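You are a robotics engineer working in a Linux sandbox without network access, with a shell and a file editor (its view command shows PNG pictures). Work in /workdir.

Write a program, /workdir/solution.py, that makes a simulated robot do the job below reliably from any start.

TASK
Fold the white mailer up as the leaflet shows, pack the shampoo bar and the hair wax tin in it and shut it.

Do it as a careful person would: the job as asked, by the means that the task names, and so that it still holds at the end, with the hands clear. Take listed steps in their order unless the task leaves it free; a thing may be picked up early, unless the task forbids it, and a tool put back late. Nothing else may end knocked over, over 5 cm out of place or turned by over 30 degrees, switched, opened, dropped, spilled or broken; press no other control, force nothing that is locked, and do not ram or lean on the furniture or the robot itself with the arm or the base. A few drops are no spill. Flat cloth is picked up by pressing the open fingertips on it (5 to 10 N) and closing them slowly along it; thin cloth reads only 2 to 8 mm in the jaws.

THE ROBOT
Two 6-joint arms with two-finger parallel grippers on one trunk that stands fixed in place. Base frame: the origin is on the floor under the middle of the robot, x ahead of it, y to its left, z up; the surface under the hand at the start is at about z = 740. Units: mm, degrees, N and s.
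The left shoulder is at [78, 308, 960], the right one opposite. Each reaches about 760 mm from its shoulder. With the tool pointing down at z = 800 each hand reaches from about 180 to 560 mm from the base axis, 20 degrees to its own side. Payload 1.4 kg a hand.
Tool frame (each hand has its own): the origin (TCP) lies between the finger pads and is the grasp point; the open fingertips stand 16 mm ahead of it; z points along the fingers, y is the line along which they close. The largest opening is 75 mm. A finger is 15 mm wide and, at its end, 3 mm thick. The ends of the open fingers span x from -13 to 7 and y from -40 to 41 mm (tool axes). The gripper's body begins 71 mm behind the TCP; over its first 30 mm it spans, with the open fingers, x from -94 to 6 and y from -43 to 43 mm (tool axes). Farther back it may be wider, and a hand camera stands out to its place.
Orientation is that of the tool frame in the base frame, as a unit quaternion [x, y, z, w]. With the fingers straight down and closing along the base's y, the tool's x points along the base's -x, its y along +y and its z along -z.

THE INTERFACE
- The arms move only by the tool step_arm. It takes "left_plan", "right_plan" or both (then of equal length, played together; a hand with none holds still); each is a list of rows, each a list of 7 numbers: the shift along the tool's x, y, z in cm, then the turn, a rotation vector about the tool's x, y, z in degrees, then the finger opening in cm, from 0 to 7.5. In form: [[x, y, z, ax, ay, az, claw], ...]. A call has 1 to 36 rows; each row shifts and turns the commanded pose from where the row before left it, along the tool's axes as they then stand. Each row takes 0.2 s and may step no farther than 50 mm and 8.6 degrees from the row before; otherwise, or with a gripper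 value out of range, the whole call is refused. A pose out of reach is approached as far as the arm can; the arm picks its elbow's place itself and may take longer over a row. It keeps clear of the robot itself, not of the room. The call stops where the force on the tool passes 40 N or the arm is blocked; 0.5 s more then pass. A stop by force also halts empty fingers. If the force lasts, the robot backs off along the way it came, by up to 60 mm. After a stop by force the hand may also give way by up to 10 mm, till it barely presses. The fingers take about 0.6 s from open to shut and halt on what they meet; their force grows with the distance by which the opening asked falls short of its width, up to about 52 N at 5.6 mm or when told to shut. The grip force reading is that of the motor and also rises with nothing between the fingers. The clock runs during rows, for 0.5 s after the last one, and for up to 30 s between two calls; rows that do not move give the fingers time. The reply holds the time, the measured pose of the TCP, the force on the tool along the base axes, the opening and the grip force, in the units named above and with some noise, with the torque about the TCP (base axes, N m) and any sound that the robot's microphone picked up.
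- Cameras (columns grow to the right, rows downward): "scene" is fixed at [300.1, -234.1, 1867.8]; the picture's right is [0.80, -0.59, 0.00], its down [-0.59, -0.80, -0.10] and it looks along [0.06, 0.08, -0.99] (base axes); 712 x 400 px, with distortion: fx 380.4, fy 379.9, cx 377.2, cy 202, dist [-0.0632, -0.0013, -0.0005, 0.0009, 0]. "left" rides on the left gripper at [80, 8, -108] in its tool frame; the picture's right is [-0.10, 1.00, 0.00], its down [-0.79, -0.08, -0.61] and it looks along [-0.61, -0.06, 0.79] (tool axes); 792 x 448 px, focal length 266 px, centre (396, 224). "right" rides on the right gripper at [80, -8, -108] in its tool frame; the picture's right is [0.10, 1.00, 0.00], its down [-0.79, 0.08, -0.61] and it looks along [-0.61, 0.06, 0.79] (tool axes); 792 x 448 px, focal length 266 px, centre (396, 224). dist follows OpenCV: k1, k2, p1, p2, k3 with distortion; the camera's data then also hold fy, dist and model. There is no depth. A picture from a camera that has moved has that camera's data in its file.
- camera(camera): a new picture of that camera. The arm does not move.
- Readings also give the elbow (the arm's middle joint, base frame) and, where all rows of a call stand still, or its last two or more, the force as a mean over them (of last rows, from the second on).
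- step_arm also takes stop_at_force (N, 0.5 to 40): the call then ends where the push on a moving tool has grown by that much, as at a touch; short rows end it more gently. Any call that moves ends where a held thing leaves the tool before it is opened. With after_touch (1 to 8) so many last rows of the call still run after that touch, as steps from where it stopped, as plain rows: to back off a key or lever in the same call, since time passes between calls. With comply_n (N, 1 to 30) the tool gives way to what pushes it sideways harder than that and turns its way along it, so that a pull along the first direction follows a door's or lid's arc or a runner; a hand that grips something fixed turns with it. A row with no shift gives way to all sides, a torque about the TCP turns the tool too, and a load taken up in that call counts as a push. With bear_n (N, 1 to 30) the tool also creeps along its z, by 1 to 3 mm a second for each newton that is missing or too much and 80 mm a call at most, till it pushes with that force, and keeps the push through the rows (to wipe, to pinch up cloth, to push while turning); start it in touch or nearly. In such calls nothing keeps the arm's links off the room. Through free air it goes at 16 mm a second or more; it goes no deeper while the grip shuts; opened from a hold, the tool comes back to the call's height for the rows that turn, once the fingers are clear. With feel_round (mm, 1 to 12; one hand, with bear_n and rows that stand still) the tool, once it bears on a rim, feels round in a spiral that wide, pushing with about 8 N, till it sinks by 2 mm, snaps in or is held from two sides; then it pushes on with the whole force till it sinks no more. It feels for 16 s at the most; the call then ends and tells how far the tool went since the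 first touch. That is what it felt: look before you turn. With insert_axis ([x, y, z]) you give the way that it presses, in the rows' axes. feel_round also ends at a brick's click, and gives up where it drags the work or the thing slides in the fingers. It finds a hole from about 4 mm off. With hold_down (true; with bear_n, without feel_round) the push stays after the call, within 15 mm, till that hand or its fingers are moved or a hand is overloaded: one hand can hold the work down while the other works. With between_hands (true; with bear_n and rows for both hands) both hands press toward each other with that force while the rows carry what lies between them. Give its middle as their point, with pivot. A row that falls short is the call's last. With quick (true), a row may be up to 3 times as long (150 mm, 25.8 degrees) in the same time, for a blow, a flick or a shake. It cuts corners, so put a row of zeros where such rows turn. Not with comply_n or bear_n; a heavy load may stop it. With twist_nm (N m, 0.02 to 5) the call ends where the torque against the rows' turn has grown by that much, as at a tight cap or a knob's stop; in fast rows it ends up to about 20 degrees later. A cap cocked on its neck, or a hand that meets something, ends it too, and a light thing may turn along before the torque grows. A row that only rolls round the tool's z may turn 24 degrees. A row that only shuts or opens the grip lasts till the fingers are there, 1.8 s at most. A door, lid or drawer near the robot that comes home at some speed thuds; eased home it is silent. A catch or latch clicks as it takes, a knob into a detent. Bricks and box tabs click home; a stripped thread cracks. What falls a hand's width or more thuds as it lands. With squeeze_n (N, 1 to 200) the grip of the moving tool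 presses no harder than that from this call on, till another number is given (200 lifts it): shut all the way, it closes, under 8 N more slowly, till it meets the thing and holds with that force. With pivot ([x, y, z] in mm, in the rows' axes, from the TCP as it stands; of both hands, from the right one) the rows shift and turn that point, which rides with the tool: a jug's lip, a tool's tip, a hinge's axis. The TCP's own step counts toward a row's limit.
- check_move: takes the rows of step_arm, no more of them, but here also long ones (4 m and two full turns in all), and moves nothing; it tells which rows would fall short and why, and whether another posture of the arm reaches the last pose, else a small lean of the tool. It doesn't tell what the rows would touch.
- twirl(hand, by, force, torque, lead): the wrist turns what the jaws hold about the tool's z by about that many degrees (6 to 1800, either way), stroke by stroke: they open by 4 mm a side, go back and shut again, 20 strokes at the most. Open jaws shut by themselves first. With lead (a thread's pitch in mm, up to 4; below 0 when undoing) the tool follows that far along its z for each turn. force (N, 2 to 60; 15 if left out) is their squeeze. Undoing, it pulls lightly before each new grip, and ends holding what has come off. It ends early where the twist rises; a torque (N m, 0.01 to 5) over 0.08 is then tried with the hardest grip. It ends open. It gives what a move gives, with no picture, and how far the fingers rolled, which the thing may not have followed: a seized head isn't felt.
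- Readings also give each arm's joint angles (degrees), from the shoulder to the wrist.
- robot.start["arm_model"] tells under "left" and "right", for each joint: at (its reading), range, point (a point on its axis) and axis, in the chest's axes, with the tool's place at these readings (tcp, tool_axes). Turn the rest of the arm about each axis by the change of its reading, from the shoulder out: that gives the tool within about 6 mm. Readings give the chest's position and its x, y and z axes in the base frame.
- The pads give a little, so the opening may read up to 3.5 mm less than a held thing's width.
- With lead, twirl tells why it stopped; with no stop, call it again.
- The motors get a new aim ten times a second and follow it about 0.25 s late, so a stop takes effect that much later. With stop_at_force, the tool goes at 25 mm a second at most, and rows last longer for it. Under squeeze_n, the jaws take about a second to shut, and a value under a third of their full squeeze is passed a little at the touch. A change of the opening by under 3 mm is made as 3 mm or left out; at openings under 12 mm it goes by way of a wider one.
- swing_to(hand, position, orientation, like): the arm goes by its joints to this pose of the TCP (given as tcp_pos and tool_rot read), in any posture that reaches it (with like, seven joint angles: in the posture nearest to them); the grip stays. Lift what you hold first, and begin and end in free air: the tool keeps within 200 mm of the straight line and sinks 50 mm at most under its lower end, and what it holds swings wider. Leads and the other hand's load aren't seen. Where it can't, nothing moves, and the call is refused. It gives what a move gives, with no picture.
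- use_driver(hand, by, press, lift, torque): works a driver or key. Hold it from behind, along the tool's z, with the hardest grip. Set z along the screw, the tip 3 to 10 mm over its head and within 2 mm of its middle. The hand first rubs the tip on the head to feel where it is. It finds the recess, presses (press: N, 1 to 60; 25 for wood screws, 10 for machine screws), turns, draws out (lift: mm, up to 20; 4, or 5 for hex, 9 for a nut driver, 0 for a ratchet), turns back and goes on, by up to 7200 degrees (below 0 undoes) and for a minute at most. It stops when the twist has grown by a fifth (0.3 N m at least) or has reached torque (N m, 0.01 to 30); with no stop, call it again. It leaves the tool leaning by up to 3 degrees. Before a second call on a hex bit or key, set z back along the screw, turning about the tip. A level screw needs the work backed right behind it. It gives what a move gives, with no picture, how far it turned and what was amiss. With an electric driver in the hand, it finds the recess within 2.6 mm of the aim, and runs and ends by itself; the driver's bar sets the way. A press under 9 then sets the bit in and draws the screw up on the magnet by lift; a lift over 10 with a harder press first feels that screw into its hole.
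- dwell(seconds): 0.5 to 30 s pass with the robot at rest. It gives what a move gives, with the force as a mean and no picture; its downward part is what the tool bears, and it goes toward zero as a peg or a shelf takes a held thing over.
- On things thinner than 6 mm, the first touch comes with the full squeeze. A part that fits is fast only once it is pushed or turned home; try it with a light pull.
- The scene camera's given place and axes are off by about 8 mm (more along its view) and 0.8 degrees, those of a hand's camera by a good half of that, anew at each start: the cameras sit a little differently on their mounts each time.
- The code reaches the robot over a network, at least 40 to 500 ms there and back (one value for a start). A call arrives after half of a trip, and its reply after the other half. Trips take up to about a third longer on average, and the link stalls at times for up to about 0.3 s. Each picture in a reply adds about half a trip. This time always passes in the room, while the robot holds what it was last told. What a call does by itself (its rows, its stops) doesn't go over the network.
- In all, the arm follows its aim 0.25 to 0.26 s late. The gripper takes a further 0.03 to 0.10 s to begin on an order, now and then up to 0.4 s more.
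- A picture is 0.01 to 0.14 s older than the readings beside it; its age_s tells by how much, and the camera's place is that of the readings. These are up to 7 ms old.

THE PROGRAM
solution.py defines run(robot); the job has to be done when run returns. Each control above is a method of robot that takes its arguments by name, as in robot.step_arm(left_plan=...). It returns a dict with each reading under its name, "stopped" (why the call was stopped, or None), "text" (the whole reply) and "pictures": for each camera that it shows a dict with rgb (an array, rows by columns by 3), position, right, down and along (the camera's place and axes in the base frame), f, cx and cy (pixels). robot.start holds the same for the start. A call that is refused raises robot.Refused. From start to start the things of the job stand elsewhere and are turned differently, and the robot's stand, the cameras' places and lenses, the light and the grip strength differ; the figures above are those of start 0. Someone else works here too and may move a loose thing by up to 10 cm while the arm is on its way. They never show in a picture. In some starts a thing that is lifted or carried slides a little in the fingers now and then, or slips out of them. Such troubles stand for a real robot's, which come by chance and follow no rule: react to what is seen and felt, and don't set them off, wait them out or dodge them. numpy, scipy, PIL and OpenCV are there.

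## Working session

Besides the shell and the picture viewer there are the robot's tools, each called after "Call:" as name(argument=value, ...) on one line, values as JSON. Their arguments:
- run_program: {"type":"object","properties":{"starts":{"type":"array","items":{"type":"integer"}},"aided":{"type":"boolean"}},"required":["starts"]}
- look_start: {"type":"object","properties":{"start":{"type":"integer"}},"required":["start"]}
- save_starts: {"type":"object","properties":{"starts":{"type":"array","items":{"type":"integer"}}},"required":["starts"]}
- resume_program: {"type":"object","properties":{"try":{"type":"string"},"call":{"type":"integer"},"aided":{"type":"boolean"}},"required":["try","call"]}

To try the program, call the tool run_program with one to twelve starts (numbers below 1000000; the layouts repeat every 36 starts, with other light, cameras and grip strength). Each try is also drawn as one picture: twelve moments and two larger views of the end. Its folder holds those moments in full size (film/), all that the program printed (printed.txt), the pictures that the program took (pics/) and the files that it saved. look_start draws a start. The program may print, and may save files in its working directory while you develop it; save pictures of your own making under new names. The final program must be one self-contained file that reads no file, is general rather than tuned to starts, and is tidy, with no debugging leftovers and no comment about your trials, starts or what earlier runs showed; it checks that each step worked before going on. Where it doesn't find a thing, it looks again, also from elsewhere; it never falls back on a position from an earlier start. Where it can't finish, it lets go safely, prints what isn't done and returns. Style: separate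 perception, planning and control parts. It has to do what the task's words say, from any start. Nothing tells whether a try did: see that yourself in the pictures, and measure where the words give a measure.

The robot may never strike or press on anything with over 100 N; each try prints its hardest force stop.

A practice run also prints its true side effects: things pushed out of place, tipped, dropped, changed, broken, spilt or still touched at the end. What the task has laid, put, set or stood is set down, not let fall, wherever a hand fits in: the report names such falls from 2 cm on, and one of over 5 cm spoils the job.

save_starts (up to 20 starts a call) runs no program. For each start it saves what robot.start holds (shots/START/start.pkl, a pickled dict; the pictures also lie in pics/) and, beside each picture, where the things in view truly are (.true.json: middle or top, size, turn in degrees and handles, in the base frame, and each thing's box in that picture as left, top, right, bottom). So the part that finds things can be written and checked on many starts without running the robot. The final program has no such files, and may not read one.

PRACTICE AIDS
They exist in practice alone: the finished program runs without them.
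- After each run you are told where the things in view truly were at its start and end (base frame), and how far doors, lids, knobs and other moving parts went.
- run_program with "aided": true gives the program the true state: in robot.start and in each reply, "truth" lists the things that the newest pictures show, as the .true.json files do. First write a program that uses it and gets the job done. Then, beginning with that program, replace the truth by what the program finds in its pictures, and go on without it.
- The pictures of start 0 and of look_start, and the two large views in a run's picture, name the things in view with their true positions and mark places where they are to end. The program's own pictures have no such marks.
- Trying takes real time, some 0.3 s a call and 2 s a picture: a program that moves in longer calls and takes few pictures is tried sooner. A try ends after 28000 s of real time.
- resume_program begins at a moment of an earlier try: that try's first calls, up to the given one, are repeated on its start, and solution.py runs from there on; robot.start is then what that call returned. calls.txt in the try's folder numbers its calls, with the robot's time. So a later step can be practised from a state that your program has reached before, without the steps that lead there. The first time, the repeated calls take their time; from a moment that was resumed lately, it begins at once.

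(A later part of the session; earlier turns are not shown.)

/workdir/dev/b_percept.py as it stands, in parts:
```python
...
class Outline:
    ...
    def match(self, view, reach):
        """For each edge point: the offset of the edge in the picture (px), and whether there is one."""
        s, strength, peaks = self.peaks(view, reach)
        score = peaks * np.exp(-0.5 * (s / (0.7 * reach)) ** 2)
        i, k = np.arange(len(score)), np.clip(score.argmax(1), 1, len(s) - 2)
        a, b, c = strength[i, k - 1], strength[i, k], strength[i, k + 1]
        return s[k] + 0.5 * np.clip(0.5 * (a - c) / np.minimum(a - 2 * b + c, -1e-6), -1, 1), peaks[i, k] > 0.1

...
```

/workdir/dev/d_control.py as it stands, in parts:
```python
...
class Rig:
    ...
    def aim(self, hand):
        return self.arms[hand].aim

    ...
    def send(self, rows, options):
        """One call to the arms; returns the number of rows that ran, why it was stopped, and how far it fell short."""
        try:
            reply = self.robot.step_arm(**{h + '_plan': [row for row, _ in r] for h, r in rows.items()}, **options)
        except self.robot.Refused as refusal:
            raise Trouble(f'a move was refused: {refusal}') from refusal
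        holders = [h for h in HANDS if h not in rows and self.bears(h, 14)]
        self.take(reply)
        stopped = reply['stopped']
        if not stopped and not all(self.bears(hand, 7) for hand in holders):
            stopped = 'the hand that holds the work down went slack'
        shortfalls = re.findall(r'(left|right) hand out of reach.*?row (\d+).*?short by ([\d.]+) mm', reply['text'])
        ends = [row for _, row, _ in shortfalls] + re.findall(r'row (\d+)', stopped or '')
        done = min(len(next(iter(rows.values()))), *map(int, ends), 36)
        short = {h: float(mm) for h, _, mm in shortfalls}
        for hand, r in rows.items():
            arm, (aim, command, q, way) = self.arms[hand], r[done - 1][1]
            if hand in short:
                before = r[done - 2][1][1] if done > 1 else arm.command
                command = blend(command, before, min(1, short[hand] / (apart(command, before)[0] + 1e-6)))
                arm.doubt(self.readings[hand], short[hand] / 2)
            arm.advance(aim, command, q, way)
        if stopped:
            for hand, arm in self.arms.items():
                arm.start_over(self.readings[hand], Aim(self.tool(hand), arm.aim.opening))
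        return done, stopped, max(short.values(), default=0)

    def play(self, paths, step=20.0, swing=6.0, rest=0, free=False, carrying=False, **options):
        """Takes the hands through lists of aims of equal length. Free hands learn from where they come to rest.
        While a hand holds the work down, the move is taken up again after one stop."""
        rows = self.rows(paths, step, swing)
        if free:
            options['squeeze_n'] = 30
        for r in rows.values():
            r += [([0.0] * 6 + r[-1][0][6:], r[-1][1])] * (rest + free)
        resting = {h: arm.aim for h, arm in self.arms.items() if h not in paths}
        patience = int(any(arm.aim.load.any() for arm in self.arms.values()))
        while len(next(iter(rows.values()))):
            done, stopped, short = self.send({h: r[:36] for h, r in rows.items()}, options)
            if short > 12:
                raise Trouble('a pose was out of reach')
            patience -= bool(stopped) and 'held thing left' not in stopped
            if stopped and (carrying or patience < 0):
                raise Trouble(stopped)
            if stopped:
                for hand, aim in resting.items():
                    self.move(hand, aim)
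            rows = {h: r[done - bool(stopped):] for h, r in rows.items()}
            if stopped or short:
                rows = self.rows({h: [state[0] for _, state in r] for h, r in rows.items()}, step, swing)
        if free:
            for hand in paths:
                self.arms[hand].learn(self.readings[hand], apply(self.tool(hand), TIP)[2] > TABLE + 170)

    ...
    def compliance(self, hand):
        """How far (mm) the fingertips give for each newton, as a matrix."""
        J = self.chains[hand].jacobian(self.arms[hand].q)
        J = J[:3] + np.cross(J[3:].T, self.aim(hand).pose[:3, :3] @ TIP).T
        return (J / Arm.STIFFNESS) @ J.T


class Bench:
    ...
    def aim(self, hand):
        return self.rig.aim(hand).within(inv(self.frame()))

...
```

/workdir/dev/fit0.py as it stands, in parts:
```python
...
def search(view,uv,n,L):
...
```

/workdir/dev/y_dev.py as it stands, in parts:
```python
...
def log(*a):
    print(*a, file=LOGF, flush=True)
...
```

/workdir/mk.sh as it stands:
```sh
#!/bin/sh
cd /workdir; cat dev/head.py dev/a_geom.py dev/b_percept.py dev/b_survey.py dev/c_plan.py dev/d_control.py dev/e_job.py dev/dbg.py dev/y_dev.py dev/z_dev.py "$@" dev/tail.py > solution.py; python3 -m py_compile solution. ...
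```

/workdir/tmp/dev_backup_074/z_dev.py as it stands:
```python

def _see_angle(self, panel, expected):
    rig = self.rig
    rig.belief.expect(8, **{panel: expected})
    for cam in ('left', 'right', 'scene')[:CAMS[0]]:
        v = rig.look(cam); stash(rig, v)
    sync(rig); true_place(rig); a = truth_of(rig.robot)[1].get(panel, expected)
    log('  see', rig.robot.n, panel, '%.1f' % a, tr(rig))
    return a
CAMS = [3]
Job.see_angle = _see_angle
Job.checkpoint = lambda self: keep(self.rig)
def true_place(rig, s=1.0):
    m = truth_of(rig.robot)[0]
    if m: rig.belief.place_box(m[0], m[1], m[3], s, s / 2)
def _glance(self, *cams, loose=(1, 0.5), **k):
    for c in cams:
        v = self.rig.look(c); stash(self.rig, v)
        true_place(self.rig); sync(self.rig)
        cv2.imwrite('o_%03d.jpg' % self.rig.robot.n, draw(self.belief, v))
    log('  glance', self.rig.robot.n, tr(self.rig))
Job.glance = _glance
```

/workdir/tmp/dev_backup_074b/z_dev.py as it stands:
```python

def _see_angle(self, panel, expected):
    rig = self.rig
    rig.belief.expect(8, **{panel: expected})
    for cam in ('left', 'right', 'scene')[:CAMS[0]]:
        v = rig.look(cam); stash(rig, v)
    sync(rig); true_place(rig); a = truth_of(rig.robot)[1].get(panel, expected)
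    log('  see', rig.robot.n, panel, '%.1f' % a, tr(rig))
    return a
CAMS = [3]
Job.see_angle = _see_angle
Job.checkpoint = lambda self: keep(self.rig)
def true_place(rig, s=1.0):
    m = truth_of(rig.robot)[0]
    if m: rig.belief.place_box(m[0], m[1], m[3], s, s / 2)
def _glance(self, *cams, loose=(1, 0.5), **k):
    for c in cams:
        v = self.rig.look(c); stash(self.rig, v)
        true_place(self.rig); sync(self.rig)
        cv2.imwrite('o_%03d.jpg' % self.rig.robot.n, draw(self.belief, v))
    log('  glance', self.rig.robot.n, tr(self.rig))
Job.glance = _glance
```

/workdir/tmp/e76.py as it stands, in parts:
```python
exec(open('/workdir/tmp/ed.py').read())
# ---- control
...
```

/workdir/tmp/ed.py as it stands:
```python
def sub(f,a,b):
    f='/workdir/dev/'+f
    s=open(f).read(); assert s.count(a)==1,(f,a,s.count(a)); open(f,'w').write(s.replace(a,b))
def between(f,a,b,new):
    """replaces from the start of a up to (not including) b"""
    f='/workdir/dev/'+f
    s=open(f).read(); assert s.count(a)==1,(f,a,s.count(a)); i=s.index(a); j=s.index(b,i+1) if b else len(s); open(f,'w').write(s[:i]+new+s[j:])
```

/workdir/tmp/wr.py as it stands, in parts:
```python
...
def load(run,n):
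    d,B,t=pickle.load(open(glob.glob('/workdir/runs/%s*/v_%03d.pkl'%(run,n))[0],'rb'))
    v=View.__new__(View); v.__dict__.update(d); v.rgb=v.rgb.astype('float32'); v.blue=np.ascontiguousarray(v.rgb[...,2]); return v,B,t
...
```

```bash
cd /workdir && cat > tmp/shorts.py <<'E'
import glob,re,sys
for d in sorted(glob.glob('runs/*_start*')):
    if int(d[5:8])<int(sys.argv[1]): continue
    try: T=open(d+'/texts.txt').read().split('\n'); L=open(d+'/log.txt').read().split('\n')
    except Exception: continue
    n=0; out=[]
    for l in T:
        m=re.match(r'(\d+) (step_arm|camera|dwell)',l)
        if m: n=int(m.group(1))
        m=re.search(r'(left|right) hand out of reach.*?\(row \d+: (.*?); short by ([\d.]+)',l)
        if m:
            w=next((x.split()[2] for x in L if re.match(r'\d+ t\d',x) and int(x.split()[0])>=n),'?')
            out.append('%d %s %s %s %s'%(n,w.split(':')[0],m.group(1)[0],m.group(2)[-22:],m.group(3)))
    if out: print(d,' | '.join(out[:8]))
E
python3 tmp/shorts.py 70 | cut -c1-600; ls runs/*/texts.txt | awk -F/ '$2>="070"' | wc -l; cat dev/z_dev.py
```

```text
runs/075_start13 143 bend l uld meet the other arm 6.0 | 150 set_upright l uld meet the other arm 6.0 | 153 bend l uld meet the other arm 11.0 | 159 set_upright l uld meet the other arm 4.0 | 162 bend l uld meet the other arm 14.0 | 194 raise_front l uld meet the other arm 4.0 | 195 bend l uld meet the other arm 5.0 | 202 set_upright l uld meet the other arm 6.0
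runs/075_start15 191 bend l uld meet the other arm 6.0 | 198 set_upright l uld meet the other arm 8.0 | 201 bend l uld meet the other arm 10.0 | 207 set_upright l uld meet the other arm 6.0 | 232 withdraw l (1 is at the shoulder) 12.0
runs/075_start18 56 withdraw l (1 is at the shoulder) 3.0 | 291 withdraw l (1 is at the shoulder) 5.0
runs/075_start26 347 withdraw l (1 is at the shoulder) 13.0
runs/081_start3 357 draw_down r  meet the robot's body 6.0 | 358 draw_down r  meet the robot's body 6.0
runs/087_start140 25 ? l  meet the robot's body 5.0 | 35 ? l  meet the robot's body 7.0 | 43 ? l  meet the robot's body 8.0
runs/088_start145 403 roll_over r (1 is at the shoulder) 9.0 | 404 roll_over r (1 is at the shoulder) 8.0
runs/093_start194 389 roll_over l (1 is at the shoulder) 10.0 | 411 press_wall l  meet the robot's body 7.0 | 412 press_wall l  meet the robot's body 16.0
runs/100_start205 174 grip_front l (1 is at the shoulder) 19.0 | 175 withdraw l (1 is at the shoulder) 5.0 | 178 withdraw l (1 is at the shoulder) 16.0
runs/106_start229 155 set_upright l uld meet the other arm 6.0 | 156 set_upright l uld meet the other arm 12.0 | 157 set_upright l uld meet the other arm 17.0 | 281 draw_down l  meet the robot's body 5.0 | 282 draw_down l  meet the robot's body 5.0 | 289 press_wall l  meet the robot's body 8.0 | 295 press_wall l  meet the robot's body 5.0 | 296 press_wall l  meet the robot's body 14.0
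88

_play, _look, _glance, _sight, _attempt = Rig.play, Rig.look, Bench.glance, Job.sight, Job.attempt
def logged_play(rig, paths, *a, **k):
    try:
        return _play(rig, paths, *a, **k)
    except Trouble as t:
        log('   !! STOP', t); raise
    finally:
        M = inv(Mf(rig)); spy = rig.robot; s = ''
        for h in paths:
            r = rig.readings[h]; tip = apply(M @ rig.tool(h), TIP); m = rig.chains[h].margin(r.q)
            s += ' %s%s d%s F%s w%.0f%s' % (h[0], ints(tip), ints(tip - apply(M @ paths[h][-1].pose, TIP)), ints(M[:3, :3] @ r.force), r.opening, ' MARGIN%.0f' % m if m < 4 else '')
        if caller().startswith('follow'):
            spy.known.update(truth_of(spy)[1]); A = {'back': 91, 'front': 90, **spy.known}; e = on_panel('tuck', [0, 265.7, 0], A); f = on_panel('front', [0, -112, 0], A)
            s += ' L%.0f T%.0f b%.0f end[%.1f %.1f]' % (A.get('lid', 0), A.get('tuck', 0), A['back'], e[1] - f[1] - 3, e[2] - f[2])
        log('%d t%.0f %s%s | %s' % (spy.n, spy.t, caller(), s, changes(spy)))
def logged_look(rig, cam):
    B = rig.belief.copy(); v = _look(rig, cam); spy = rig.robot
    d = {k: a for k, a in v.__dict__.items() if k not in ('shade', 'cool', 'green')}; d['tint'] = rig.tints[cam]; d['rgb'] = np.clip(d['rgb'], 0, 255).astype('uint8')
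    pickle.dump((d, B, truth_of(spy), items_of(spy)), open('v_%03d.pkl' % spy.n, 'wb'))
    return v
def logged_glance(self, *cams, **k):
    spy = self.rig.robot; n = spy.n + 1; fit = None; t = time.process_time()
    try:
        fit = _glance(self, *cams, **k); return fit
    finally:
        log('  G %d-%d %s %s %s %.1fs %s | %s' % (n, spy.n, caller(), ''.join(c[0] for c in cams), '%.2f/%d' % (fit.found.mean() if len(fit.found) else 0, len(fit.found)) if fit else 'FAILED', time.process_time() - t, errors(self.rig), changes(spy)))
        pickle.dump((self.belief, k), open('g_%03d.pkl' % spy.n, 'wb'))
def logged_sight(self, thing, *cams, **k):
    place = _sight(self, thing, *cams, **k); spy = self.rig.robot; t = items_of(spy).get(thing.name.split()[-1])
    log('  S %d %s %s %s %s true %s' % (spy.n, caller(), thing.name.split()[-1], ''.join(c[0] for c in cams), None if place is None else ints(place), t and ints(t)))
    return place
def logged_attempt(self, what, step, *more):
    rig = self.rig; spy = rig.robot; rig.robot = None; lv = rig.last_views; rig.last_views = {c: deque(maxlen=3) for c in CAMERAS}
    pickle.dump((self, what), open('ck_%d.pkl' % spy.n, 'wb')); rig.robot = spy; rig.last_views = lv
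    log('==== %d t%.0f %s' % (spy.n, spy.t, what))
    if what == PLAN.get('stop'): raise SystemExit
    if LIMIT[0] < time.time(): log('time limit'); raise SystemExit
    return _attempt(self, what, step, *more)
_withdraw = Job.break_off
def logged_withdraw(self):
    log('#### TROUBLE', self.rig.robot.n, repr(sys.exc_info()[1])); TROUBLES.append(1)
    if len(TROUBLES) > PLAN.get('troubles', 99): raise SystemExit
    return _withdraw(self)
TROUBLES = []; LIMIT = [time.time() + 1e6]
_tips = Belief.see_fingertips
def logged_tips(self, views):
    h = views[-1].name; a = self.x[self.PART[h]][-6:].copy(); _tips(self, views); b = self.x[self.PART[h]][-6:]
    log('  TIPS', h, len(views), [round(v.readings[h].opening, 1) for v in views], np.degrees(a[:3]), a[3:], '->', np.degrees(b[:3]), b[3:])
def hook():
    Belief.see_fingertips = logged_tips
    Rig.play, Rig.look, Bench.glance, Job.sight, Job.attempt, Job.break_off = logged_play, logged_look, logged_glance, logged_sight, logged_attempt, logged_withdraw
PLAN = {}
def run(robot):
    hook(); PLAN.update(json.load(open('/workdir/tmp/plan.json'))); LIMIT[0] = time.time() + 60 * PLAN.get('minutes', 1e4)
    start = os.getcwd().split('start')[-1].split('_')[0]; res = PLAN.get('resume', {}).get(start)
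    if int(start) in PLAN.get('botch', []):
        _follow = Bench.follow; count = [0]
        def botched(self, hand, *aims, **k):
            count[0] += 1
            if count[0] in (2, 3, 4): aims = [Aim(a.pose @ hom(t=[0, np.sign((a.pose[:3, 1] @ -Y)) * 11, 0]), a.opening + 22, a.load * 0.6) for a in aims]
            return _follow(self, hand, *aims, **k)
        Bench.follow = botched
    if int(start) in PLAN.get('misgrip', []):
        _fetch = Job.fetch
        def misgrip(self, hand, beside):
            if self.things[hand].circular: return _fetch(self, hand, beside)
            self.pick(hand, self.locate(self.things[hand]), [35], -2); self.carry(hand, beside.within(self.frame()), step=15); self.glance('scene', OTHER[hand], slid=0.5)
            return 10
        Job.fetch = misgrip
    for name, when in PLAN.get('fail', {}).get(start, []):
        def inject(name=name, when=when):
            original = getattr(Job, name); count = [0]
            def failing(self, *a, **k):
                count[0] += 1
                if count[0] == when: raise Trouble('injected before ' + name)
                return original(self, *a, **k)
            setattr(Job, name, failing)
        inject()
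    if res:
        job, first = pickle.load(open(glob.glob('/workdir/runs/%s*/ck_%d.pkl' % tuple(res))[0], 'rb'))
        job.rig.robot = Spy(robot, res[1]); job.rig.last_views = {c: deque(maxlen=3) for c in CAMERAS}
        job.things = {h: BAR if t == BAR.name else TIN for h, t in job.things.items()}
    else:
        job = Job(Rig(Spy(robot))); first = None
    steps = job.steps()
    if first: steps = steps[[s[0] for s in steps].index(first):]
    try:
        for step in steps:
            if step[0] in PLAN.get('skip', []): continue
            for what, dx, dy, dyaw, dfront in PLAN.get('shove', {}).get(start, []):
                if what != step[0]: continue
                log('@@@@ SHOVE', dx, dy, dyaw, dfront)
                if dx or dy or dyaw:
                    old = job.frame(); job.slide_mailer(level_pose(old[0, 3] + dx, old[1, 3] + dy, yaw_of(old) + dyaw)); job.belief.move_box(old, 0.1, 0.1)
                    first_time = [1]
                    def troubled(f=step[1], first_time=first_time):
                        if first_time and first_time.pop(): raise Trouble('injected')
                        return f()
                    step = (step[0], troubled, *step[2:])
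                if dfront: job.belief.expect(1, front=job.angle('front') + dfront)
            if not job.attempt(*step):
                log('GAVE UP', step[0]); return
        log('DONE', job.rig.robot.t, errors(job.rig)); job.rig.robot.told = {}; log(changes(job.rig.robot))
    except SystemExit:
        log('EXIT')
    except Exception:
        log('CRASH', traceback.format_exc())
Thing.__reduce__ = lambda self: (str, (self.name,))
```

```bash
cd /workdir && python3 - <<'E'
exec(open('/workdir/tmp/ed.py').read())
sub('d_control.py','''        """One call to the arms; returns the number of rows that ran, why it was stopped, and how far it fell short."""''','''        """One call to the arms; returns the number of rows that ran, why it was stopped, and how far hands fell short."""''')
sub('d_control.py','''        return done, stopped, max(short.values(), default=0)
''','''        return done, stopped, short
''')
sub('d_control.py','''        While a hand holds the work down, the move is taken up again after one stop."""''','''        While a hand holds the work down, the move is taken up again after one stop.
        A command that falls short by no more than the arm's bend under its load only presses less hard."""''')
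sub('d_control.py','''            if short > 12:
''','''            if any(mm > 12 + np.linalg.norm(self.compliance(h) @ self.aim(h).load[:3]) for h, mm in short.items()):
''')
E
echo '{"troubles": 4}' > tmp/plan.json; ./mk.sh; cp solution.py tmp/dry/solution.py; diff -r dev tmp/dev_backup_105 | head -40
```

```text
diff -r dev/d_control.py tmp/dev_backup_105/d_control.py
137c137
<         """One call to the arms; returns the number of rows that ran, why it was stopped, and how far hands fell short."""
---
>         """One call to the arms; returns the number of rows that ran, why it was stopped, and how far it fell short."""
161c161
<         return done, stopped, short
---
>         return done, stopped, max(short.values(), default=0)
165,166c165
<         While a hand holds the work down, the move is taken up again after one stop.
<         A command that falls short by no more than the arm's bend under its load only presses less hard."""
---
>         While a hand holds the work down, the move is taken up again after one stop."""
176c175
<             if any(mm > 12 + np.linalg.norm(self.compliance(h) @ self.aim(h).load[:3]) for h, mm in short.items()):
---
>             if short > 12:
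```

Call:
run_program(starts=[229,194], aided=true)

```text
start 229: the program ran to its end; ended at 1355 s after 614 calls; force stops 0; side effects: none; picture: runs/107_start229/film.png
truly, at the start (base frame, mm): white mailer middle [433.0, -151.0, 741.0], turned 106.0 degrees; shampoo bar middle [445.0, 366.0, 750.0], turned -110.0 degrees; white mailer inside top [429.0, -152.0, 743.0], turned 106.0 degrees; hair wax tin middle [395.0, -441.0, 749.0], turned 124.0 degrees; white mailer back wall middle [354.0, -174.0, 741.0], turned to -0.0 degrees (shut 90.0, open 0.0); white mailer lid middle [277.0, -197.0, 741.0], turned to -0.0 degrees (shut 90.0, open 0.0); white mailer left back ear middle [385.0, -272.0, 741.0], turned to 0.0 degrees (shut 90.0, open 0.0); white mailer left lid wing middle [304.0, -287.0, 741.0], turned to 0.0 degrees (shut 90.0, open 0.0); white mailer tuck flap middle [204.0, -218.0, 741.0], turned to -0.0 degrees (shut 90.0, open 0.0); white mailer right lid wing middle [250.0, -106.0, 741.0], turned to 0.0 degrees (shut 90.0, open 0.0); white mailer right back ear middle [327.0, -75.0, 741.0], turned to 0.0 degrees (shut 90.0, open 0.0); white mailer left outer wall middle [465.0, -260.0, 741.0], turned to -0.0 degrees (shut 90.0, open 0.0); white mailer left wall top middle [475.0, -292.0, 741.0], turned to -0.0 degrees (shut 90.0, open 0.0); white mailer right outer wall middle [401.0, -41.0, 741.0], turned to -0.0 degrees (shut 90.0, open 0.0); white mailer left inner wall middle [484.0, -324.0, 741.0], turned to -0.0 degrees (shut 90.0, open 0.0); white mailer front wall middle [511.0, -128.0, 741.0], turned to 0.0 degrees (shut 90.0, open 0.0)
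truly, at the end (base frame, mm): white mailer right wall top middle [387.0, -80.0, 802.0], turned to 94.1 degrees (shut 90.0, open 0.0); white mailer left wall top middle [386.0, 80.0, 802.0], turned to 93.9 degrees (shut 90.0, open 0.0); white mailer right outer wall middle [387.0, -84.0, 772.0], turned to 89.6 degrees (shut 90.0, open 0.0); white mailer right inner wall middle [387.0, -77.0, 772.0], turned to 85.2 degrees (shut 90.0, open 0.0); white mailer right lid wing middle [388.0, -73.0, 778.0], turned to 89.0 degrees (shut 90.0, open 0.0); white mailer left outer wall middle [386.0, 83.0, 772.0], turned to 89.6 degrees (shut 90.0, open 0.0); white mailer left inner wall middle [386.0, 76.0, 772.0], turned to 85.4 degrees (shut 90.0, open 0.0); white mailer left lid wing middle [388.0, 72.0, 778.0], turned to 89.0 degrees (shut 90.0, open 0.0); white mailer lid middle [387.0, 0.0, 800.0], turned to 91.5 degrees (shut 90.0, open 0.0); white mailer front wall middle [335.0, 0.0, 772.0], turned to 89.3 degrees (shut 90.0, open 0.0); white mailer tuck flap middle [338.0, 0.0, 771.0], turned to 88.1 degrees (shut 90.0, open 0.0); white mailer back wall middle [437.0, 0.0, 772.0], turned to 91.0 degrees (shut 90.0, open 0.0)
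truly, parts that move: white mailer back wall turns from 90 (shut) to 0 (open) degrees: -0 at the start, -0 to 145 on the way, 91 at the end; white mailer lid turns from 90 (shut) to 0 (open) degrees: -0 at the start, -21.7 to 91.5 on the way, 91.5 at the end; white mailer left back ear turns from 90 (shut) to 0 (open) degrees: 0 at the start, -23.7 to 158.8 on the way, 89.4 at the end; white mailer left lid wing turns from 90 (shut) to 0 (open) degrees: 0 at the start, -1.1 to 148.8 on the way, 89 at the end; white mailer tuck flap turns from 90 (shut) to 0 (open) degrees: -0 at the start, -2.1 to 107.6 on the way, 88.1 at the end; white mailer right lid wing turns from 90 (shut) to 0 (open) degrees: 0 at the start, -1.2 to 147.7 on the way, 89 at the end; white mailer right back ear turns from 90 (shut) to 0 (open) degrees: 0 at the start, -23.7 to 168.9 on the way, 89.9 at the end; white mailer left outer wall turns from 90 (shut) to 0 (open) degrees: -0 at the start, -0 to 90.5 on the way, 89.6 at the end
Trouble when trying to raise the front wall: a pose was out of reach.

start 194: the program ran to its end; ended at 1096 s after 605 calls; force stops 0; side effects: none; picture: runs/107_start194/film.png
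truly, at the start (base frame, mm): white mailer middle [451.0, 14.0, 741.0], turned -135.0 degrees; shampoo bar middle [478.0, 245.0, 750.0], turned -77.0 degrees; white mailer inside top [453.0, 11.0, 743.0], turned -135.0 degrees; hair wax tin middle [357.0, -276.0, 749.0], turned 55.0 degrees; white mailer right inner wall middle [323.0, -114.0, 741.0], turned to -0.0 degrees (shut 90.0, open 0.0); white mailer right wall top middle [346.0, -90.0, 741.0], turned to -0.0 degrees (shut 90.0, open 0.0); white mailer right back ear middle [435.0, -115.0, 741.0], turned to 0.0 degrees (shut 90.0, open 0.0); white mailer right outer wall middle [370.0, -67.0, 741.0], turned to -0.0 degrees (shut 90.0, open 0.0); white mailer right lid wing middle [499.0, -168.0, 741.0], turned to 0.0 degrees (shut 90.0, open 0.0); white mailer right front ear middle [321.0, -1.0, 741.0], turned to -0.0 degrees (shut 90.0, open 0.0); white mailer back wall middle [509.0, -44.0, 741.0], turned to -0.0 degrees (shut 90.0, open 0.0); white mailer lid middle [565.0, -101.0, 741.0], turned to -0.0 degrees (shut 90.0, open 0.0); white mailer front wall middle [393.0, 72.0, 741.0], turned to 0.0 degrees (shut 90.0, open 0.0); white mailer tuck flap middle [619.0, -155.0, 741.0], turned to -0.0 degrees (shut 90.0, open 0.0); white mailer left back ear middle [580.0, 29.0, 741.0], turned to 0.0 degrees (shut 90.0, open 0.0); white mailer left lid wing middle [632.0, -34.0, 741.0], turned to 0.0 degrees (shut 90.0, open 0.0)
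truly, at the end (base frame, mm): white mailer left wall top middle [415.0, 80.0, 802.0], turned to 93.9 degrees (shut 90.0, open 0.0); white mailer right wall top middle [416.0, -80.0, 802.0], turned to 94.1 degrees (shut 90.0, open 0.0); white mailer left outer wall middle [415.0, 83.0, 772.0], turned to 89.6 degrees (shut 90.0, open 0.0); white mailer right outer wall middle [416.0, -84.0, 772.0], turned to 89.6 degrees (shut 90.0, open 0.0); white mailer left inner wall middle [415.0, 76.0, 772.0], turned to 85.4 degrees (shut 90.0, open 0.0); white mailer left lid wing middle [416.0, 72.0, 778.0], turned to 89.0 degrees (shut 90.0, open 0.0); white mailer right inner wall middle [416.0, -77.0, 772.0], turned to 85.2 degrees (shut 90.0, open 0.0); white mailer right lid wing middle [417.0, -72.0, 778.0], turned to 91.0 degrees (shut 90.0, open 0.0); white mailer lid middle [416.0, 0.0, 800.0], turned to 91.5 degrees (shut 90.0, open 0.0); white mailer front wall middle [363.0, -1.0, 772.0], turned to 89.3 degrees (shut 90.0, open 0.0); white mailer back wall middle [466.0, 0.0, 772.0], turned to 91.1 degrees (shut 90.0, open 0.0)
truly, parts that move: white mailer right inner wall turns from 90 (shut) to 0 (open) degrees: -0 at the start, -0 to 109.7 on the way, 85.2 at the end; white mailer right wall top turns from 90 (shut) to 0 (open) degrees: -0 at the start, -0 to 98.8 on the way, 94.1 at the end; white mailer right back ear turns from 90 (shut) to 0 (open) degrees: 0 at the start, -18.7 to 170.5 on the way, 89.8 at the end; white mailer right outer wall turns from 90 (shut) to 0 (open) degrees: -0 at the start, -0 to 90.5 on the way, 89.6 at the end; white mailer right lid wing turns from 90 (shut) to 0 (open) degrees: 0 at the start, 0 to 153.8 on the way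, 91 at the end; white mailer right front ear turns from 90 (shut) to 0 (open) degrees: -0 at the start, -17.9 to 165 on the way, 90 at the end; white mailer back wall turns from 90 (shut) to 0 (open) degrees: -0 at the start, -0 to 143.1 on the way, 91.1 at the end; white mailer lid turns from 90 (shut) to 0 (open) degrees: -0 at the start, -21.3 to 91.5 on the way, 91.5 at the end
Trouble when trying to raise the front wall: the front wall does not stand.
```

```bash
cd /workdir && sed -i 's/out\[:8\]/out[:60]/' tmp/shorts.py && python3 tmp/shorts.py 107; for s in 229 194; do echo; awk '/raise the front wall/{f=1} /turn the mailer/{f=0} f' runs/107_start$s/log.txt | grep -v withdraw | cut -c1-170; done
```

```text
runs/107_start229 157 set_upright l uld meet the other arm 9.0 | 158 set_upright l uld meet the other arm 17.0 | 159 set_upright l uld meet the other arm 21.0 | 160 withdraw l uld meet the other arm 11.0 | 198 set_upright l uld meet the other arm 7.0 | 199 set_upright l uld meet the other arm 12.0 | 299 press_wall l  meet the robot's body 5.0 | 300 press_wall l  meet the robot's body 14.0 | 301 press_wall l  meet the robot's body 23.0 | 302 let_go l  meet the robot's body 15.0 | 303 let_go l  meet the robot's body 5.0 | 408 press_wall r  meet the robot's body 7.0 | 409 press_wall r  meet the robot's body 16.0 | 410 let_go r  meet the robot's body 7.0

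==== 128 t255 raise the front wall
129 t262 raise_front:1811 r[0 57 192] d[0 2 -1] F[-0 -1 1] w30 | 
130 t264 pinch:1441 r[0 55 191] d[0 -0 -2] F[-4 -4 2] w3 | box[350 8 741 178 0]
131 t266 raise_front:1813 l[23 -142 27] d[3 -2 2] F[-1 1 1] w0 | 
  G 132-132 raise_front:1813 l 0.88/164 0.1s B[349 4 178] err[-0.8 -4.2 -0.1]  | 
133 t269 raise_front:1813 l[20 -141 27] d[0 -1 2] F[1 0 0] w0 | 
134 t272 raise_front:1815 r[2 151 168] d[2 0 2] F[-6 -1 1] w3 | box[352 -4 753 178 12] tuck=-2 back=73
135 t274 get_under:1745 l[19 -142 34] d[-1 0 1] F[-5 -0 -3] w0 | 
136 t275 get_under:1746 l[19 -124 9] d[-1 2 1] F[0 -1 1] w0 | 
137 t276 get_under:1746 l[20 -125 7] d[-0 1 -0] F[-0 -0 2] w0 | 
138 t280 get_under:1747 l[18 -90 2] d[-2 1 0] F[-1 -0 1] w0 | 
139 t283 raise_front:1818 r[-1 58 191] d[-1 3 -1] F[4 8 0] w3 | box[352 -4 748 178 7] back=93
140 t285 raise_front:1819 r[-1 57 191] d[-1 2 -1] F[-1 2 0] w30 | back=90
  G 141-142 raise_front:1824 ls 0.80/323 0.2s B[351 -10 177] err[-0.7 -5.8 -0.5] front=18/1 back=83/90 | 
143 t291 hold:1431 r[19 22 12] d[-1 -1 -3] F[-1 0 1] w0 | back=84
  G 144-144 hold:1431 r 0.55/69 0.1s B[352 -6 176] err[0.2 -1.4 -1.0] front=18/1 | 
145 t293 hold:1431 r[21 23 14] d[1 -0 -1] F[-2 -1 -1] w0 | 
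146 t298 hold:1432 r[22 24 2] d[2 1 -1] F[0 0 26] w0 | box[352 -4 741 177 0] front=18
  G 147-147 raise_front:1827 l 0.95/75 0.1s B[352 -8 176] err[-0.0 -3.8 -0.8]  | 
148 t302 raise_front:1828 l[24 -61 39] d[4 6 2] F[-6 -4 -5] w0 | front=74
149 t306 bend:1456 l[18 -31 19] d[-2 -12 -4] F[5 -11 8] w0 | front=137 feR=-4 feL=-4
150 t307 bend:1464 l[18 -30 18] d[-2 -11 -5] F[1 -11 8] w0 | feR=-7 feL=-7
151 t308 bend:1464 l[18 -30 18] d[-2 -11 -5] F[-0 -12 9] w0 | 
152 t309 bend:1464 l[19 -30 17] d[-1 -11 -6] F[0 -12 11] w0 | 
153 t310 bend:1464 l[19 -30 17] d[-1 -11 -6] F[2 -13 10] w0 | front=140 feR=-10 feL=-10
154 t312 bend:1464 l[18 -30 17] d[-2 -11 -6] F[2 -11 12] w0 | 
155 t313 bend:1464 l[19 -30 17] d[-1 -11 -6] F[0 -11 10] w0 | 
   !! STOP a pose was out of reach
159 t325 set_upright:1754 l[19 -32 23] d[-1 41 -11] F[-3 -4 -2] w0 | front=128 feR=-1 feL=-1
#### TROUBLE 159 Trouble('a pose was out of reach')
  G 175-177 attempt:2216 slr 0.86/600 2.6s B[350 -10 178] err[-1.6 -5.9 0.6]  | 
178 t367 raise_front:1823 l[18 -72 37] d[-2 -2 0] F[-3 -0 0] w4 | 
  G 179-179 raise_front:1823 l 0.89/158 0.1s B[350 -11 177] err[-1.6 -6.8 0.3]  | 
180 t369 raise_front:1823 l[22 -69 35] d[2 0 -2] F[-3 -1 -3] w0 | 
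181 t371 raise_front:1823 l[20 -70 36] d[-0 -1 0] F[-1 0 -1] w0 | 
  G 182-183 raise_front:1824 ls 0.83/414 0.2s B[351 -10 178] err[-1.4 -5.8 0.7]  | 
184 t378 hold:1431 r[20 23 18] d[-0 0 3] F[-1 -2 0] w0 | 
  G 185-185 hold:1431 r 0.86/44 0.1s B[352 -11 178] err[-0.4 -5.8 0.5]  | 
186 t380 hold:1431 r[20 23 16] d[0 0 1] F[0 -0 1] w0 | 
187 t384 hold:1432 r[26 27 1] d[6 4 -2] F[0 -2 25] w0 | back=81
  G 188-188 raise_front:1827 l 0.88/111 0.1s B[352 -10 178] err[-0.5 -5.4 0.6]  | 
189 t388 raise_front:1828 l[18 -52 56] d[-2 16 19] F[-3 -2 -1] w0 | front=92
190 t391 bend:1456 l[21 -22 27] d[1 -3 4] F[5 -7 8] w0 | front=138 feR=-6 feL=-6
191 t393 bend:1464 l[21 -22 26] d[1 -3 3] F[-1 -6 8] w0 | feR=-10 feL=-10
192 t394 bend:1464 l[21 -21 25] d[1 -2 2] F[1 -7 8] w0 | 
193 t395 bend:1464 l[21 -21 25] d[1 -2 2] F[-0 -6 8] w0 | front=142 feR=-14 feL=-14
194 t397 bend:1464 l[21 -21 24] d[1 -2 1] F[1 -7 8] w0 | 
195 t398 bend:1464 l[21 -21 24] d[1 -2 1] F[3 -7 12] w0 | feR=-17 feL=-17
196 t399 bend:1464 l[21 -20 23] d[1 -2 0] F[0 -6 10] w0 | 
200 t413 set_upright:1754 l[21 -72 37] d[1 1 2] F[-0 0 2] w0 | front=86 feR=-8 feL=-8
  G 201-202 set_upright:1755 ls 0.76/263 0.1s B[352 -10 178] err[-0.5 -5.2 0.6]  | 
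203 t416 raise_front:1831 l[22 -122 63] d[2 1 -1] F[4 1 1] w0 | 
204 t421 let_go:1436 r[20 24 13] d[1 0 -2] F[1 0 -1] w0 | 
205 t426 let_go:1437 r[18 138 238] d[-2 -2 0] F[-1 -2 1] w0 | 
206 t429 raise_front:1833 l[39 -348 179] d[2 1 -1] F[5 1 -2] w75 r[7 333 179] d[-0 3 -1] F[4 -1 -1] w75 | 
  G 207-209 raise_front:1834 slr 0.85/593 0.3s B[351 -10 177] err[-1.2 -5.5 0.5]  | 

==== 144 t225 raise the front wall
145 t230 raise_front:1811 r[-1 53 194] d[-1 1 1] F[0 -1 1] w30 | 
146 t231 raise_front:1811 r[-0 51 193] d[-0 -1 1] F[1 -1 -1] w30 | 
147 t235 pinch:1441 r[2 50 192] d[2 -1 -0] F[1 1 -1] w2 | 
148 t236 raise_front:1813 l[22 -138 25] d[2 2 -0] F[-1 -0 1] w0 | 
  G 149-149 raise_front:1813 l 0.88/152 0.1s B[408 -1 -179] err[-7.5 3.8 -0.6]  | 
150 t238 raise_front:1813 l[21 -139 23] d[1 1 -2] F[-2 -0 -1] w0 | 
151 t241 raise_front:1815 r[3 148 168] d[3 0 0] F[-6 -1 2] w2 | box[417 -11 756 -178 15] back=71
152 t242 get_under:1745 l[22 -142 33] d[2 -0 -1] F[0 -1 -3] w0 | 
153 t243 get_under:1746 l[19 -126 9] d[-1 -0 1] F[1 -1 1] w0 | 
154 t244 get_under:1746 l[20 -125 7] d[0 1 -0] F[-2 -2 -2] w0 | 
155 t247 get_under:1747 l[20 -91 2] d[-0 -0 0] F[2 -0 1] w0 | 
156 t250 raise_front:1818 r[-0 51 192] d[-0 -0 -0] F[4 4 -0] w2 | box[418 -13 750 -179 9] back=93
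157 t251 raise_front:1819 r[-0 51 192] d[-0 -1 -0] F[2 1 -1] w30 | back=90
  G 158-159 raise_front:1824 ls 0.85/254 0.2s B[407 -10 -178] err[-10.7 2.8 1.1] front=22/0 back=80/90 | 
160 t256 hold:1431 r[21 22 15] d[1 -1 -0] F[-4 -3 -1] w0 | box[418 -15 749 -179 8] back=83
  G 161-161 hold:1431 r 0.58/73 0.1s B[407 -11 -179] err[-11.0 4.1 0.3] front=22/0 back=79/83 feL=4/0 | 
162 t257 hold:1431 r[21 24 14] d[1 1 -1] F[0 -0 -1] w0 | 
163 t258 hold:1431 r[18 22 16] d[-2 -1 1] F[-2 -1 -0] w0 | 
164 t259 hold:1431 r[20 23 16] d[-0 -0 1] F[-0 0 2] w0 | 
165 t263 hold:1432 r[28 25 -3] d[8 2 -6] F[1 -0 25] w0 | box[418 -14 741 -179 0] front=20
  G 166-166 raise_front:1827 l 0.95/104 0.1s B[409 -10 -179] err[-9.1 3.9 -0.1] feL=4/0 | 
167 t266 raise_front:1828 l[21 -66 37] d[1 2 -0] F[-0 -5 -4] w0 | front=67
168 t270 bend:1456 l[17 -46 2] d[-3 -27 -21] F[3 -13 7] w0 | box[418 -19 742 -179 0] front=57
170 t280 set_upright:1754 l[21 -74 30] d[1 -2 -4] F[5 0 1] w0 | front=52
  G 171-172 set_upright:1755 ls 0.93/298 1.4s B[409 -15 -179] err[-9.1 3.6 -0.3]  | 
#### TROUBLE 172 Trouble('the front wall does not stand')
  G 187-189 attempt:2216 slr 0.78/600 0.2s B[410 -14 -180] err[-7.8 2.7 -0.6] tuck=-4/-0 | 
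190 t312 raise_front:1823 l[16 -86 19] d[-4 1 -0] F[-2 -0 -1] w9 | box[418 -21 741 -179 0]
  G 191-191 raise_front:1823 l 0.77/133 0.1s B[409 -17 -180] err[-8.8 4.1 -0.9]  | 
192 t313 raise_front:1823 l[20 -87 16] d[0 -0 -3] F[0 0 -1] w0 | 
193 t314 raise_front:1823 l[22 -87 19] d[2 -0 0] F[-1 0 -0] w0 | 
194 t315 raise_front:1823 l[21 -87 19] d[1 -0 0] F[2 -2 1] w0 | 
  G 195-196 raise_front:1824 ls 0.90/362 0.2s B[410 -17 -179] err[-8.1 3.6 -0.4]  | 
197 t321 hold:1431 r[17 25 11] d[-3 2 -4] F[5 5 2] w0 | 
  G 198-198 hold:1431 r 0.87/70 0.1s B[411 -19 -179] err[-7.5 2.5 -0.3]  | 
199 t322 hold:1431 r[21 25 11] d[1 2 -4] F[-1 -2 -1] w0 | 
200 t323 hold:1431 r[20 23 17] d[-0 -0 2] F[0 -0 -0] w0 | 
201 t324 hold:1431 r[20 22 17] d[0 -1 2] F[1 2 1] w0 | 
202 t325 hold:1431 r[19 24 16] d[-1 1 1] F[-2 -3 -2] w0 | 
203 t329 hold:1432 r[31 27 -3] d[11 4 -6] F[1 0 24] w0 | 
  G 204-204 raise_front:1827 l 0.84/128 0.1s B[410 -18 -180] err[-7.6 2.7 -0.5]  | 
205 t332 raise_front:1828 l[20 -56 50] d[-0 12 13] F[1 -3 -2] w0 | front=88
206 t335 bend:1456 l[19 -28 23] d[-1 -10 0] F[2 -8 7] w0 | front=137 feR=-4 feL=-4
207 t336 bend:1464 l[19 -27 23] d[-1 -8 -0] F[-1 -8 8] w0 | feR=-8 feL=-8
208 t337 bend:1464 l[19 -27 22] d[-1 -9 -1] F[-1 -10 10] w0 | front=140
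209 t338 bend:1464 l[19 -27 21] d[-1 -8 -2] F[3 -10 12] w0 | feR=-12 feL=-12
210 t339 bend:1464 l[19 -27 20] d[-1 -8 -3] F[1 -8 9] w0 | 
211 t340 bend:1464 l[19 -26 20] d[-1 -8 -3] F[4 -10 12] w0 | front=142 feR=-16 feL=-16
212 t341 bend:1464 l[19 -26 20] d[-1 -7 -3] F[2 -11 11] w0 | 
214 t352 set_upright:1754 l[21 -70 37] d[1 2 2] F[1 0 1] w0 | front=85 feR=-6 feL=-6
  G 215-216 set_upright:1755 ls 0.93/290 0.2s B[411 -18 -179] err[-6.6 2.8 -0.4]  | 
217 t354 raise_front:1831 l[22 -121 62] d[1 2 -3] F[0 2 -1] w0 | 
218 t358 let_go:1436 r[21 22 15] d[-0 -1 -0] F[2 3 0] w0 | 
219 t363 let_go:1437 r[21 139 241] d[1 -1 3] F[-3 -3 1] w0 | 
220 t365 raise_front:1833 l[78 -357 183] d[0 2 3] F[-5 1 1] w75 r[83 320 179] d[-2 -1 -1] F[2 -1 -1] w75 | 
  G 221-223 raise_front:1834 slr 0.83/634 0.2s B[412 -17 -179] err[-6.3 4.3 -0.3]  | 
```

```bash
cd /workdir && cat > tmp/fr.py <<'E'
import glob,re,sys,numpy as np
for d in sorted(glob.glob('runs/*_start*')):
    if int(d[5:8])<int(sys.argv[1]): continue
    try: L=open(d+'/log.txt').read().split('\n')
    except Exception: continue
    i=next((k for k,l in enumerate(L) if 'raise the front wall' in l),None)
    if i is None: continue
    j=next((k for k in range(i,len(L)) if ' bend:' in L[k]),None)
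    if j is None: continue
    k=j
    while ' bend:' in L[k+1]: k+=1
    def rad(l):
        m=re.search(r'([lr])\[(\S+) (\S+) (\S+)\] d\[(.*?)\] F\[(.*?)\]',l)
        if not m: return '?'
        y,z=float(m.group(3)),float(m.group(4)); a=re.search(r'front=(\S+)',l)
        return '%s r%2.0f a%3.0f true %4s F[%10s]'%(m.group(1),np.hypot(y+51.5,z-1.5),np.degrees(np.arctan2(z-1.5,-y-51.5)),a and a.group(1),m.group(6))
    e=next((re.search(r'front=(\S+)',l).group(1) for l in L[k+1:k+4] if 'set_upright' in l and 'front=' in l),None)
    print('%-14s'%d[5:],rad(L[j-1]),'|',rad(L[j]),'|',rad(L[k]),'|',e)
E
python3 tmp/fr.py 77; grep -l "front wall does not stand" runs/*/printed.txt
```

```text
077_start0     l r44 a 79 true   79 F[   1 -4 -1] | l r31 a140 true  137 F[  5 -11 10] | l r30 a144 true None F[   -4 -9 7] | 84
077_start1     r r43 a 80 true   80 F[  -2 -5 -3] | r r31 a139 true  137 F[   -4 -9 8] | r r30 a144 true None F[  -3 -9 10] | 84
077_start13    l r42 a 75 true   76 F[  -6 -5 -5] | l r32 a138 true  136 F[   -1 -9 4] | l r32 a144 true None F[  -1 -9 10] | 84
077_start15    l r36 a 66 true   67 F[   0 -5 -4] | l r35 a140 true  138 F[   -1 -7 7] | l r34 a145 true None F[   -2 -9 9] | 85
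077_start26    l r38 a 71 true   74 F[   1 -4 -4] | l r33 a136 true  138 F[    5 -9 8] | l r32 a144 true  144 F[   3 -11 8] | 86
077_start29    r r39 a 71 true   76 F[  -1 -3 -5] | r r32 a135 true  137 F[   -2 -8 6] | r r31 a143 true None F[  -0 -9 13] | 85
077_start5     l r41 a 72 true   72 F[   1 -4 -3] | l r31 a139 true  136 F[    3 -7 7] | l r31 a146 true None F[    2 -9 9] | 83
081_start10    r r38 a 73 true   66 F[  -4 -5 -1] | r r22 a142 true  125 F[    1 -9 5] | r r22 a144 true  129 F[    0 -9 6] | 76
081_start20    r r45 a 80 true   79 F[  -1 -4 -3] | r r31 a139 true  136 F[   -2 -8 8] | r r31 a146 true None F[ -3 -10 11] | 84
081_start25    r r42 a 77 true   80 F[   3 -3 -2] | r r33 a136 true  137 F[   -5 -8 8] | r r32 a144 true  143 F[ -0 -10 11] | 85
081_start27    r r36 a 65 true   68 F[   2 -5 -4] | r r28 a136 true  136 F[   -2 -7 9] | r r28 a144 true  142 F[ -1 -10 11] | 85
081_start3     r r42 a 78 true   77 F[   2 -4 -2] | r r16 a140 true  132 F[  -2 -10 6] | r r17 a145 true None F[   2 -12 9] | 80
081_start31    l r44 a 80 true   82 F[  -1 -4 -2] | l r31 a139 true  137 F[    4 -9 8] | l r30 a144 true None F[   0 -9 11] | 84
081_start8     r r38 a 71 true   73 F[  -0 -4 -8] | r r35 a137 true  137 F[   -5 -7 7] | r r33 a144 true None F[   0 -9 11] | 85
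085_start115   l r43 a 76 true   75 F[   1 -4 -4] | l r25 a142 true  135 F[   -1 -8 6] | l r25 a145 true None F[   1 -10 7] | 82
085_start119   l r43 a 77 true   76 F[  -0 -5 -2] | l r21 a143 true  134 F[   -1 -9 6] | l r20 a145 true None F[    1 -9 8] | 80
085_start122   l r37 a 67 true   71 F[  -1 -4 -6] | l r31 a136 true  138 F[    4 -9 8] | l r30 a144 true None F[  3 -12 13] | 86
085_start127   r r45 a 80 true   79 F[  -1 -4 -5] | r r29 a138 true  137 F[   -2 -9 9] | r r28 a144 true None F[ -2 -11 10] | 84
085_start129   r r45 a 76 true   76 F[   0 -4 -2] | r r23 a138 true  135 F[   -4 -9 6] | r r23 a144 true None F[ -2 -11 11] | 82
085_start130   l r42 a 77 true   76 F[   4 -5 -2] | l r23 a140 true  136 F[   4 -11 7] | l r22 a146 true  138 F[  -3 -12 7] | 82
085_start131   r r44 a 77 true   77 F[  -2 -4 -2] | r r26 a140 true  136 F[  -4 -10 8] | r r25 a145 true None F[ -1 -11 11] | 83
085_start132   l r40 a 72 true   74 F[   1 -6 -3] | l r28 a136 true  137 F[    0 -9 5] | l r28 a144 true None F[ -1 -11 12] | 85
086_start115   l r42 a 75 true   75 F[  -5 -3 -6] | l r24 a140 true  135 F[    3 -9 7] | l r24 a145 true None F[    3 -9 9] | 81
086_start122   l r44 a 77 true   75 F[   2 -5 -3] | l r22 a142 true  135 F[   4 -11 8] | l r22 a146 true None F[  -3 -10 6] | 81
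086_start136   l r45 a 75 true   73 F[   1 -4 -1] | l r 5 a-174 true   58 F[  -1 -14 3] | l r 5 a-174 true   58 F[  -1 -14 3] | 53
086_start138   l r44 a 79 true   78 F[   2 -4 -0] | l r28 a141 true  136 F[    6 -8 8] | l r27 a145 true None F[  1 -10 10] | 83
086_start140   r r40 a 75 true   78 F[  -2 -4 -2] | r r30 a136 true  138 F[  -3 -9 10] | r r29 a143 true  143 F[ -2 -11 12] | 86
086_start141   l r42 a 78 true   76 F[  -2 -6 -2] | l r26 a141 true  136 F[   7 -8 10] | l r27 a144 true None F[   -3 -9 7] | 82
086_start142   r r42 a 78 true   78 F[   4 -3 -5] | r r30 a138 true  136 F[   -4 -8 6] | r r30 a144 true None F[ -4 -10 11] | 84
086_start143   r r44 a 79 true   80 F[  -3 -4 -0] | r r33 a139 true  138 F[   -7 -8 8] | r r32 a144 true None F[  -3 -9 11] | 85
086_start144   l r38 a 71 true   70 F[   3 -5 -3] | l r30 a139 true  137 F[    4 -9 7] | l r29 a145 true None F[   1 -10 9] | 83
088_start140   r r38 a 71 true   71 F[  -2 -5 -3] | r r30 a138 true  137 F[   -5 -9 7] | r r30 a144 true None F[  0 -11 10] | 85
088_start141   l r42 a 75 true   73 F[  -1 -5 -2] | l r23 a144 true  135 F[    6 -9 9] | l r24 a145 true None F[   2 -10 8] | 81
088_start145   r r42 a 77 true   77 F[  -2 -4 -3] | r r26 a138 true  136 F[  -5 -10 9] | r r25 a145 true None F[ -2 -11 10] | 83
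088_start146   r r38 a 71 true   72 F[  -4 -6 -1] | r r30 a136 true  137 F[   -6 -9 9] | r r29 a143 true None F[ -1 -10 11] | 85
088_start147   r r44 a 79 true   77 F[   0 -4 -1] | r r24 a142 true  135 F[   -3 -8 7] | r r24 a145 true None F[    2 -8 8] | 81
088_start148   l r45 a 78 true   75 F[   1 -4 -1] | l r28 a141 true  135 F[    3 -9 8] | l r27 a144 true None F[   2 -10 6] | 82
088_start149   l r44 a 79 true   74 F[  -1 -5 -2] | l r19 a139 true  124 F[   3 -10 5] | l r20 a148 true  134 F[   3 -10 5] | 79
088_start150   l r42 a 78 true   78 F[  -4 -3 -4] | l r31 a139 true  137 F[   -3 -9 6] | l r30 a144 true None F[  -0 -11 7] | 84
089_start140   r r37 a 67 true   69 F[   0 -4 -5] | r r32 a138 true  138 F[   -6 -7 8] | r r32 a144 true None F[ -2 -10 12] | 85
089_start151   l r42 a 75 true   74 F[   1 -5 -2] | l r26 a138 true  136 F[   4 -10 7] | l r26 a146 true None F[    1 -9 7] | 83
089_start152   r r44 a 77 true   74 F[   3 -5 -1] | r r19 a143 true  133 F[   -1 -9 5] | r r20 a145 true None F[  -4 -11 9] | 80
089_start153   l r40 a 75 true   74 F[  -0 -4 -4] | l r30 a139 true  136 F[  5 -10 10] | l r29 a145 true None F[   1 -9 10] | 83
089_start154   r r41 a 75 true   71 F[   2 -4 -4] | r r 7 a159 true None F[  -2 -11 2] | r r 7 a159 true None F[  -2 -11 2] | 53
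089_start155   l r38 a 71 true   68 F[  -1 -4 -3] | l r25 a142 true  135 F[    4 -9 8] | l r25 a145 true None F[    1 -9 9] | 81
089_start156   r r42 a 75 true   74 F[   1 -4 -3] | r r20 a141 true  135 F[  -2 -11 8] | r r19 a143 true  138 F[   1 -13 9] | 82
089_start157   l r45 a 75 true   72 F[  -7 -3 -5] | l r 6 a175 true   63 F[   3 -10 1] | l r 6 a175 true   63 F[   3 -10 1] | 53
089_start158   l r37 a 67 true   68 F[   6 -5 -2] | l r28 a138 true  136 F[    1 -8 6] | l r27 a145 true None F[ -2 -11 10] | 84
089_start159   l r42 a 75 true   76 F[  -1 -4 -2] | l r29 a141 true  137 F[   2 -10 9] | l r29 a145 true None F[  1 -11 10] | 84
089_start160   r r38 a 71 true   71 F[  -1 -4 -4] | r r27 a140 true  136 F[  -7 -10 9] | r r27 a144 true None F[ -3 -10 12] | 84
089_start161   r r45 a 79 true   79 F[   -5 -5 0] | r r28 a139 true  137 F[   -3 -9 8] | r r27 a144 true None F[ -2 -10 10] | 84
093_start192   r r45 a 80 true   80 F[   0 -5 -4] | r r27 a140 true  136 F[   -2 -8 8] | r r27 a144 true None F[ -3 -11 10] | 83
093_start193   l r42 a 78 true   79 F[  -5 -4 -4] | l r22 a139 true  136 F[   5 -11 8] | l r22 a142 true None F[  3 -12 12] | 83
093_start194   l r45 a 78 true   76 F[  -0 -3 -4] | l r35 a148 true  133 F[    3 -5 4] | l r35 a148 true  133 F[    3 -5 4] | 78
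093_start195   l r57 a 93 true None F[    0 0 -1] | l r32 a161 true None F[    1 -1 2] | l r32 a161 true None F[    1 -1 2] | None
099_start203   r r45 a 80 true   81 F[   7 -3 -4] | r r29 a138 true  137 F[  -6 -11 9] | r r28 a144 true None F[ -2 -10 11] | 84
100_start203   r r44 a 77 true   78 F[  -1 -4 -1] | r r23 a140 true  136 F[ -8 -12 11] | r r23 a144 true None F[  1 -11 10] | 83
100_start204   l r44 a 77 true   76 F[  -1 -5 -2] | l r15 a140 true  134 F[   4 -13 4] | l r16 a143 true None F[  2 -13 10] | 80
100_start205   r r44 a 77 true   78 F[   1 -4 -3] | r r29 a138 true  136 F[   -4 -9 8] | r r28 a144 true None F[ -1 -10 11] | 84
100_start206   l r41 a 72 true   72 F[   2 -6 -4] | l r34 a136 true  136 F[    2 -7 6] | l r33 a144 true  142 F[   1 -9 12] | 85
104_start152   r r44 a 80 true   80 F[   3 -5 -2] | r r29 a138 true  136 F[  -5 -10 9] | r r28 a144 true None F[ -3 -10 11] | 84
104_start157   l r37 a 67 true   65 F[  -2 -5 -5] | l r29 a141 true  136 F[    4 -7 6] | l r29 a145 true None F[    0 -9 9] | 82
104_start210   l r44 a 77 true   76 F[   1 -4 -4] | l r 7 a-176 true   57 F[   3 -13 5] | l r 7 a-176 true   57 F[   3 -13 5] | 52
104_start212   r r38 a 68 true   64 F[  -0 -5 -3] | r r13 a-178 true   56 F[   -3 -9 4] | r r13 a-178 true   56 F[   -3 -9 4] | 48
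104_start218   r r42 a 77 true   78 F[   1 -4 -3] | r r26 a138 true  137 F[  -3 -10 9] | r r25 a145 true None F[  -2 -13 8] | 84
104_start221   l r39 a 71 true   72 F[   0 -6 -4] | l r28 a138 true  137 F[    4 -9 8] | l r27 a145 true None F[  1 -11 11] | 84
106_start229   l r38 a 71 true   70 F[  -6 -4 -7] | l r30 a139 true  137 F[   3 -10 8] | l r29 a145 true None F[  2 -12 12] | 127
107_start194   l r38 a 68 true   67 F[  -0 -5 -4] | l r 6 a175 true   57 F[   3 -13 7] | l r 6 a175 true   57 F[   3 -13 7] | 52
107_start229   l r39 a 76 true   74 F[  -6 -4 -5] | l r27 a140 true  137 F[   5 -11 8] | l r27 a144 true None F[  0 -11 10] | 128
runs/075_start13/printed.txt
runs/084_start119/printed.txt
runs/089_start154/printed.txt
runs/090_start166/printed.txt
runs/092_start195/printed.txt
runs/093_start195/printed.txt
runs/098_start204/printed.txt
runs/101_start218/printed.txt
runs/104_start212/printed.txt
runs/105_start226/printed.txt
runs/107_start194/printed.txt
```

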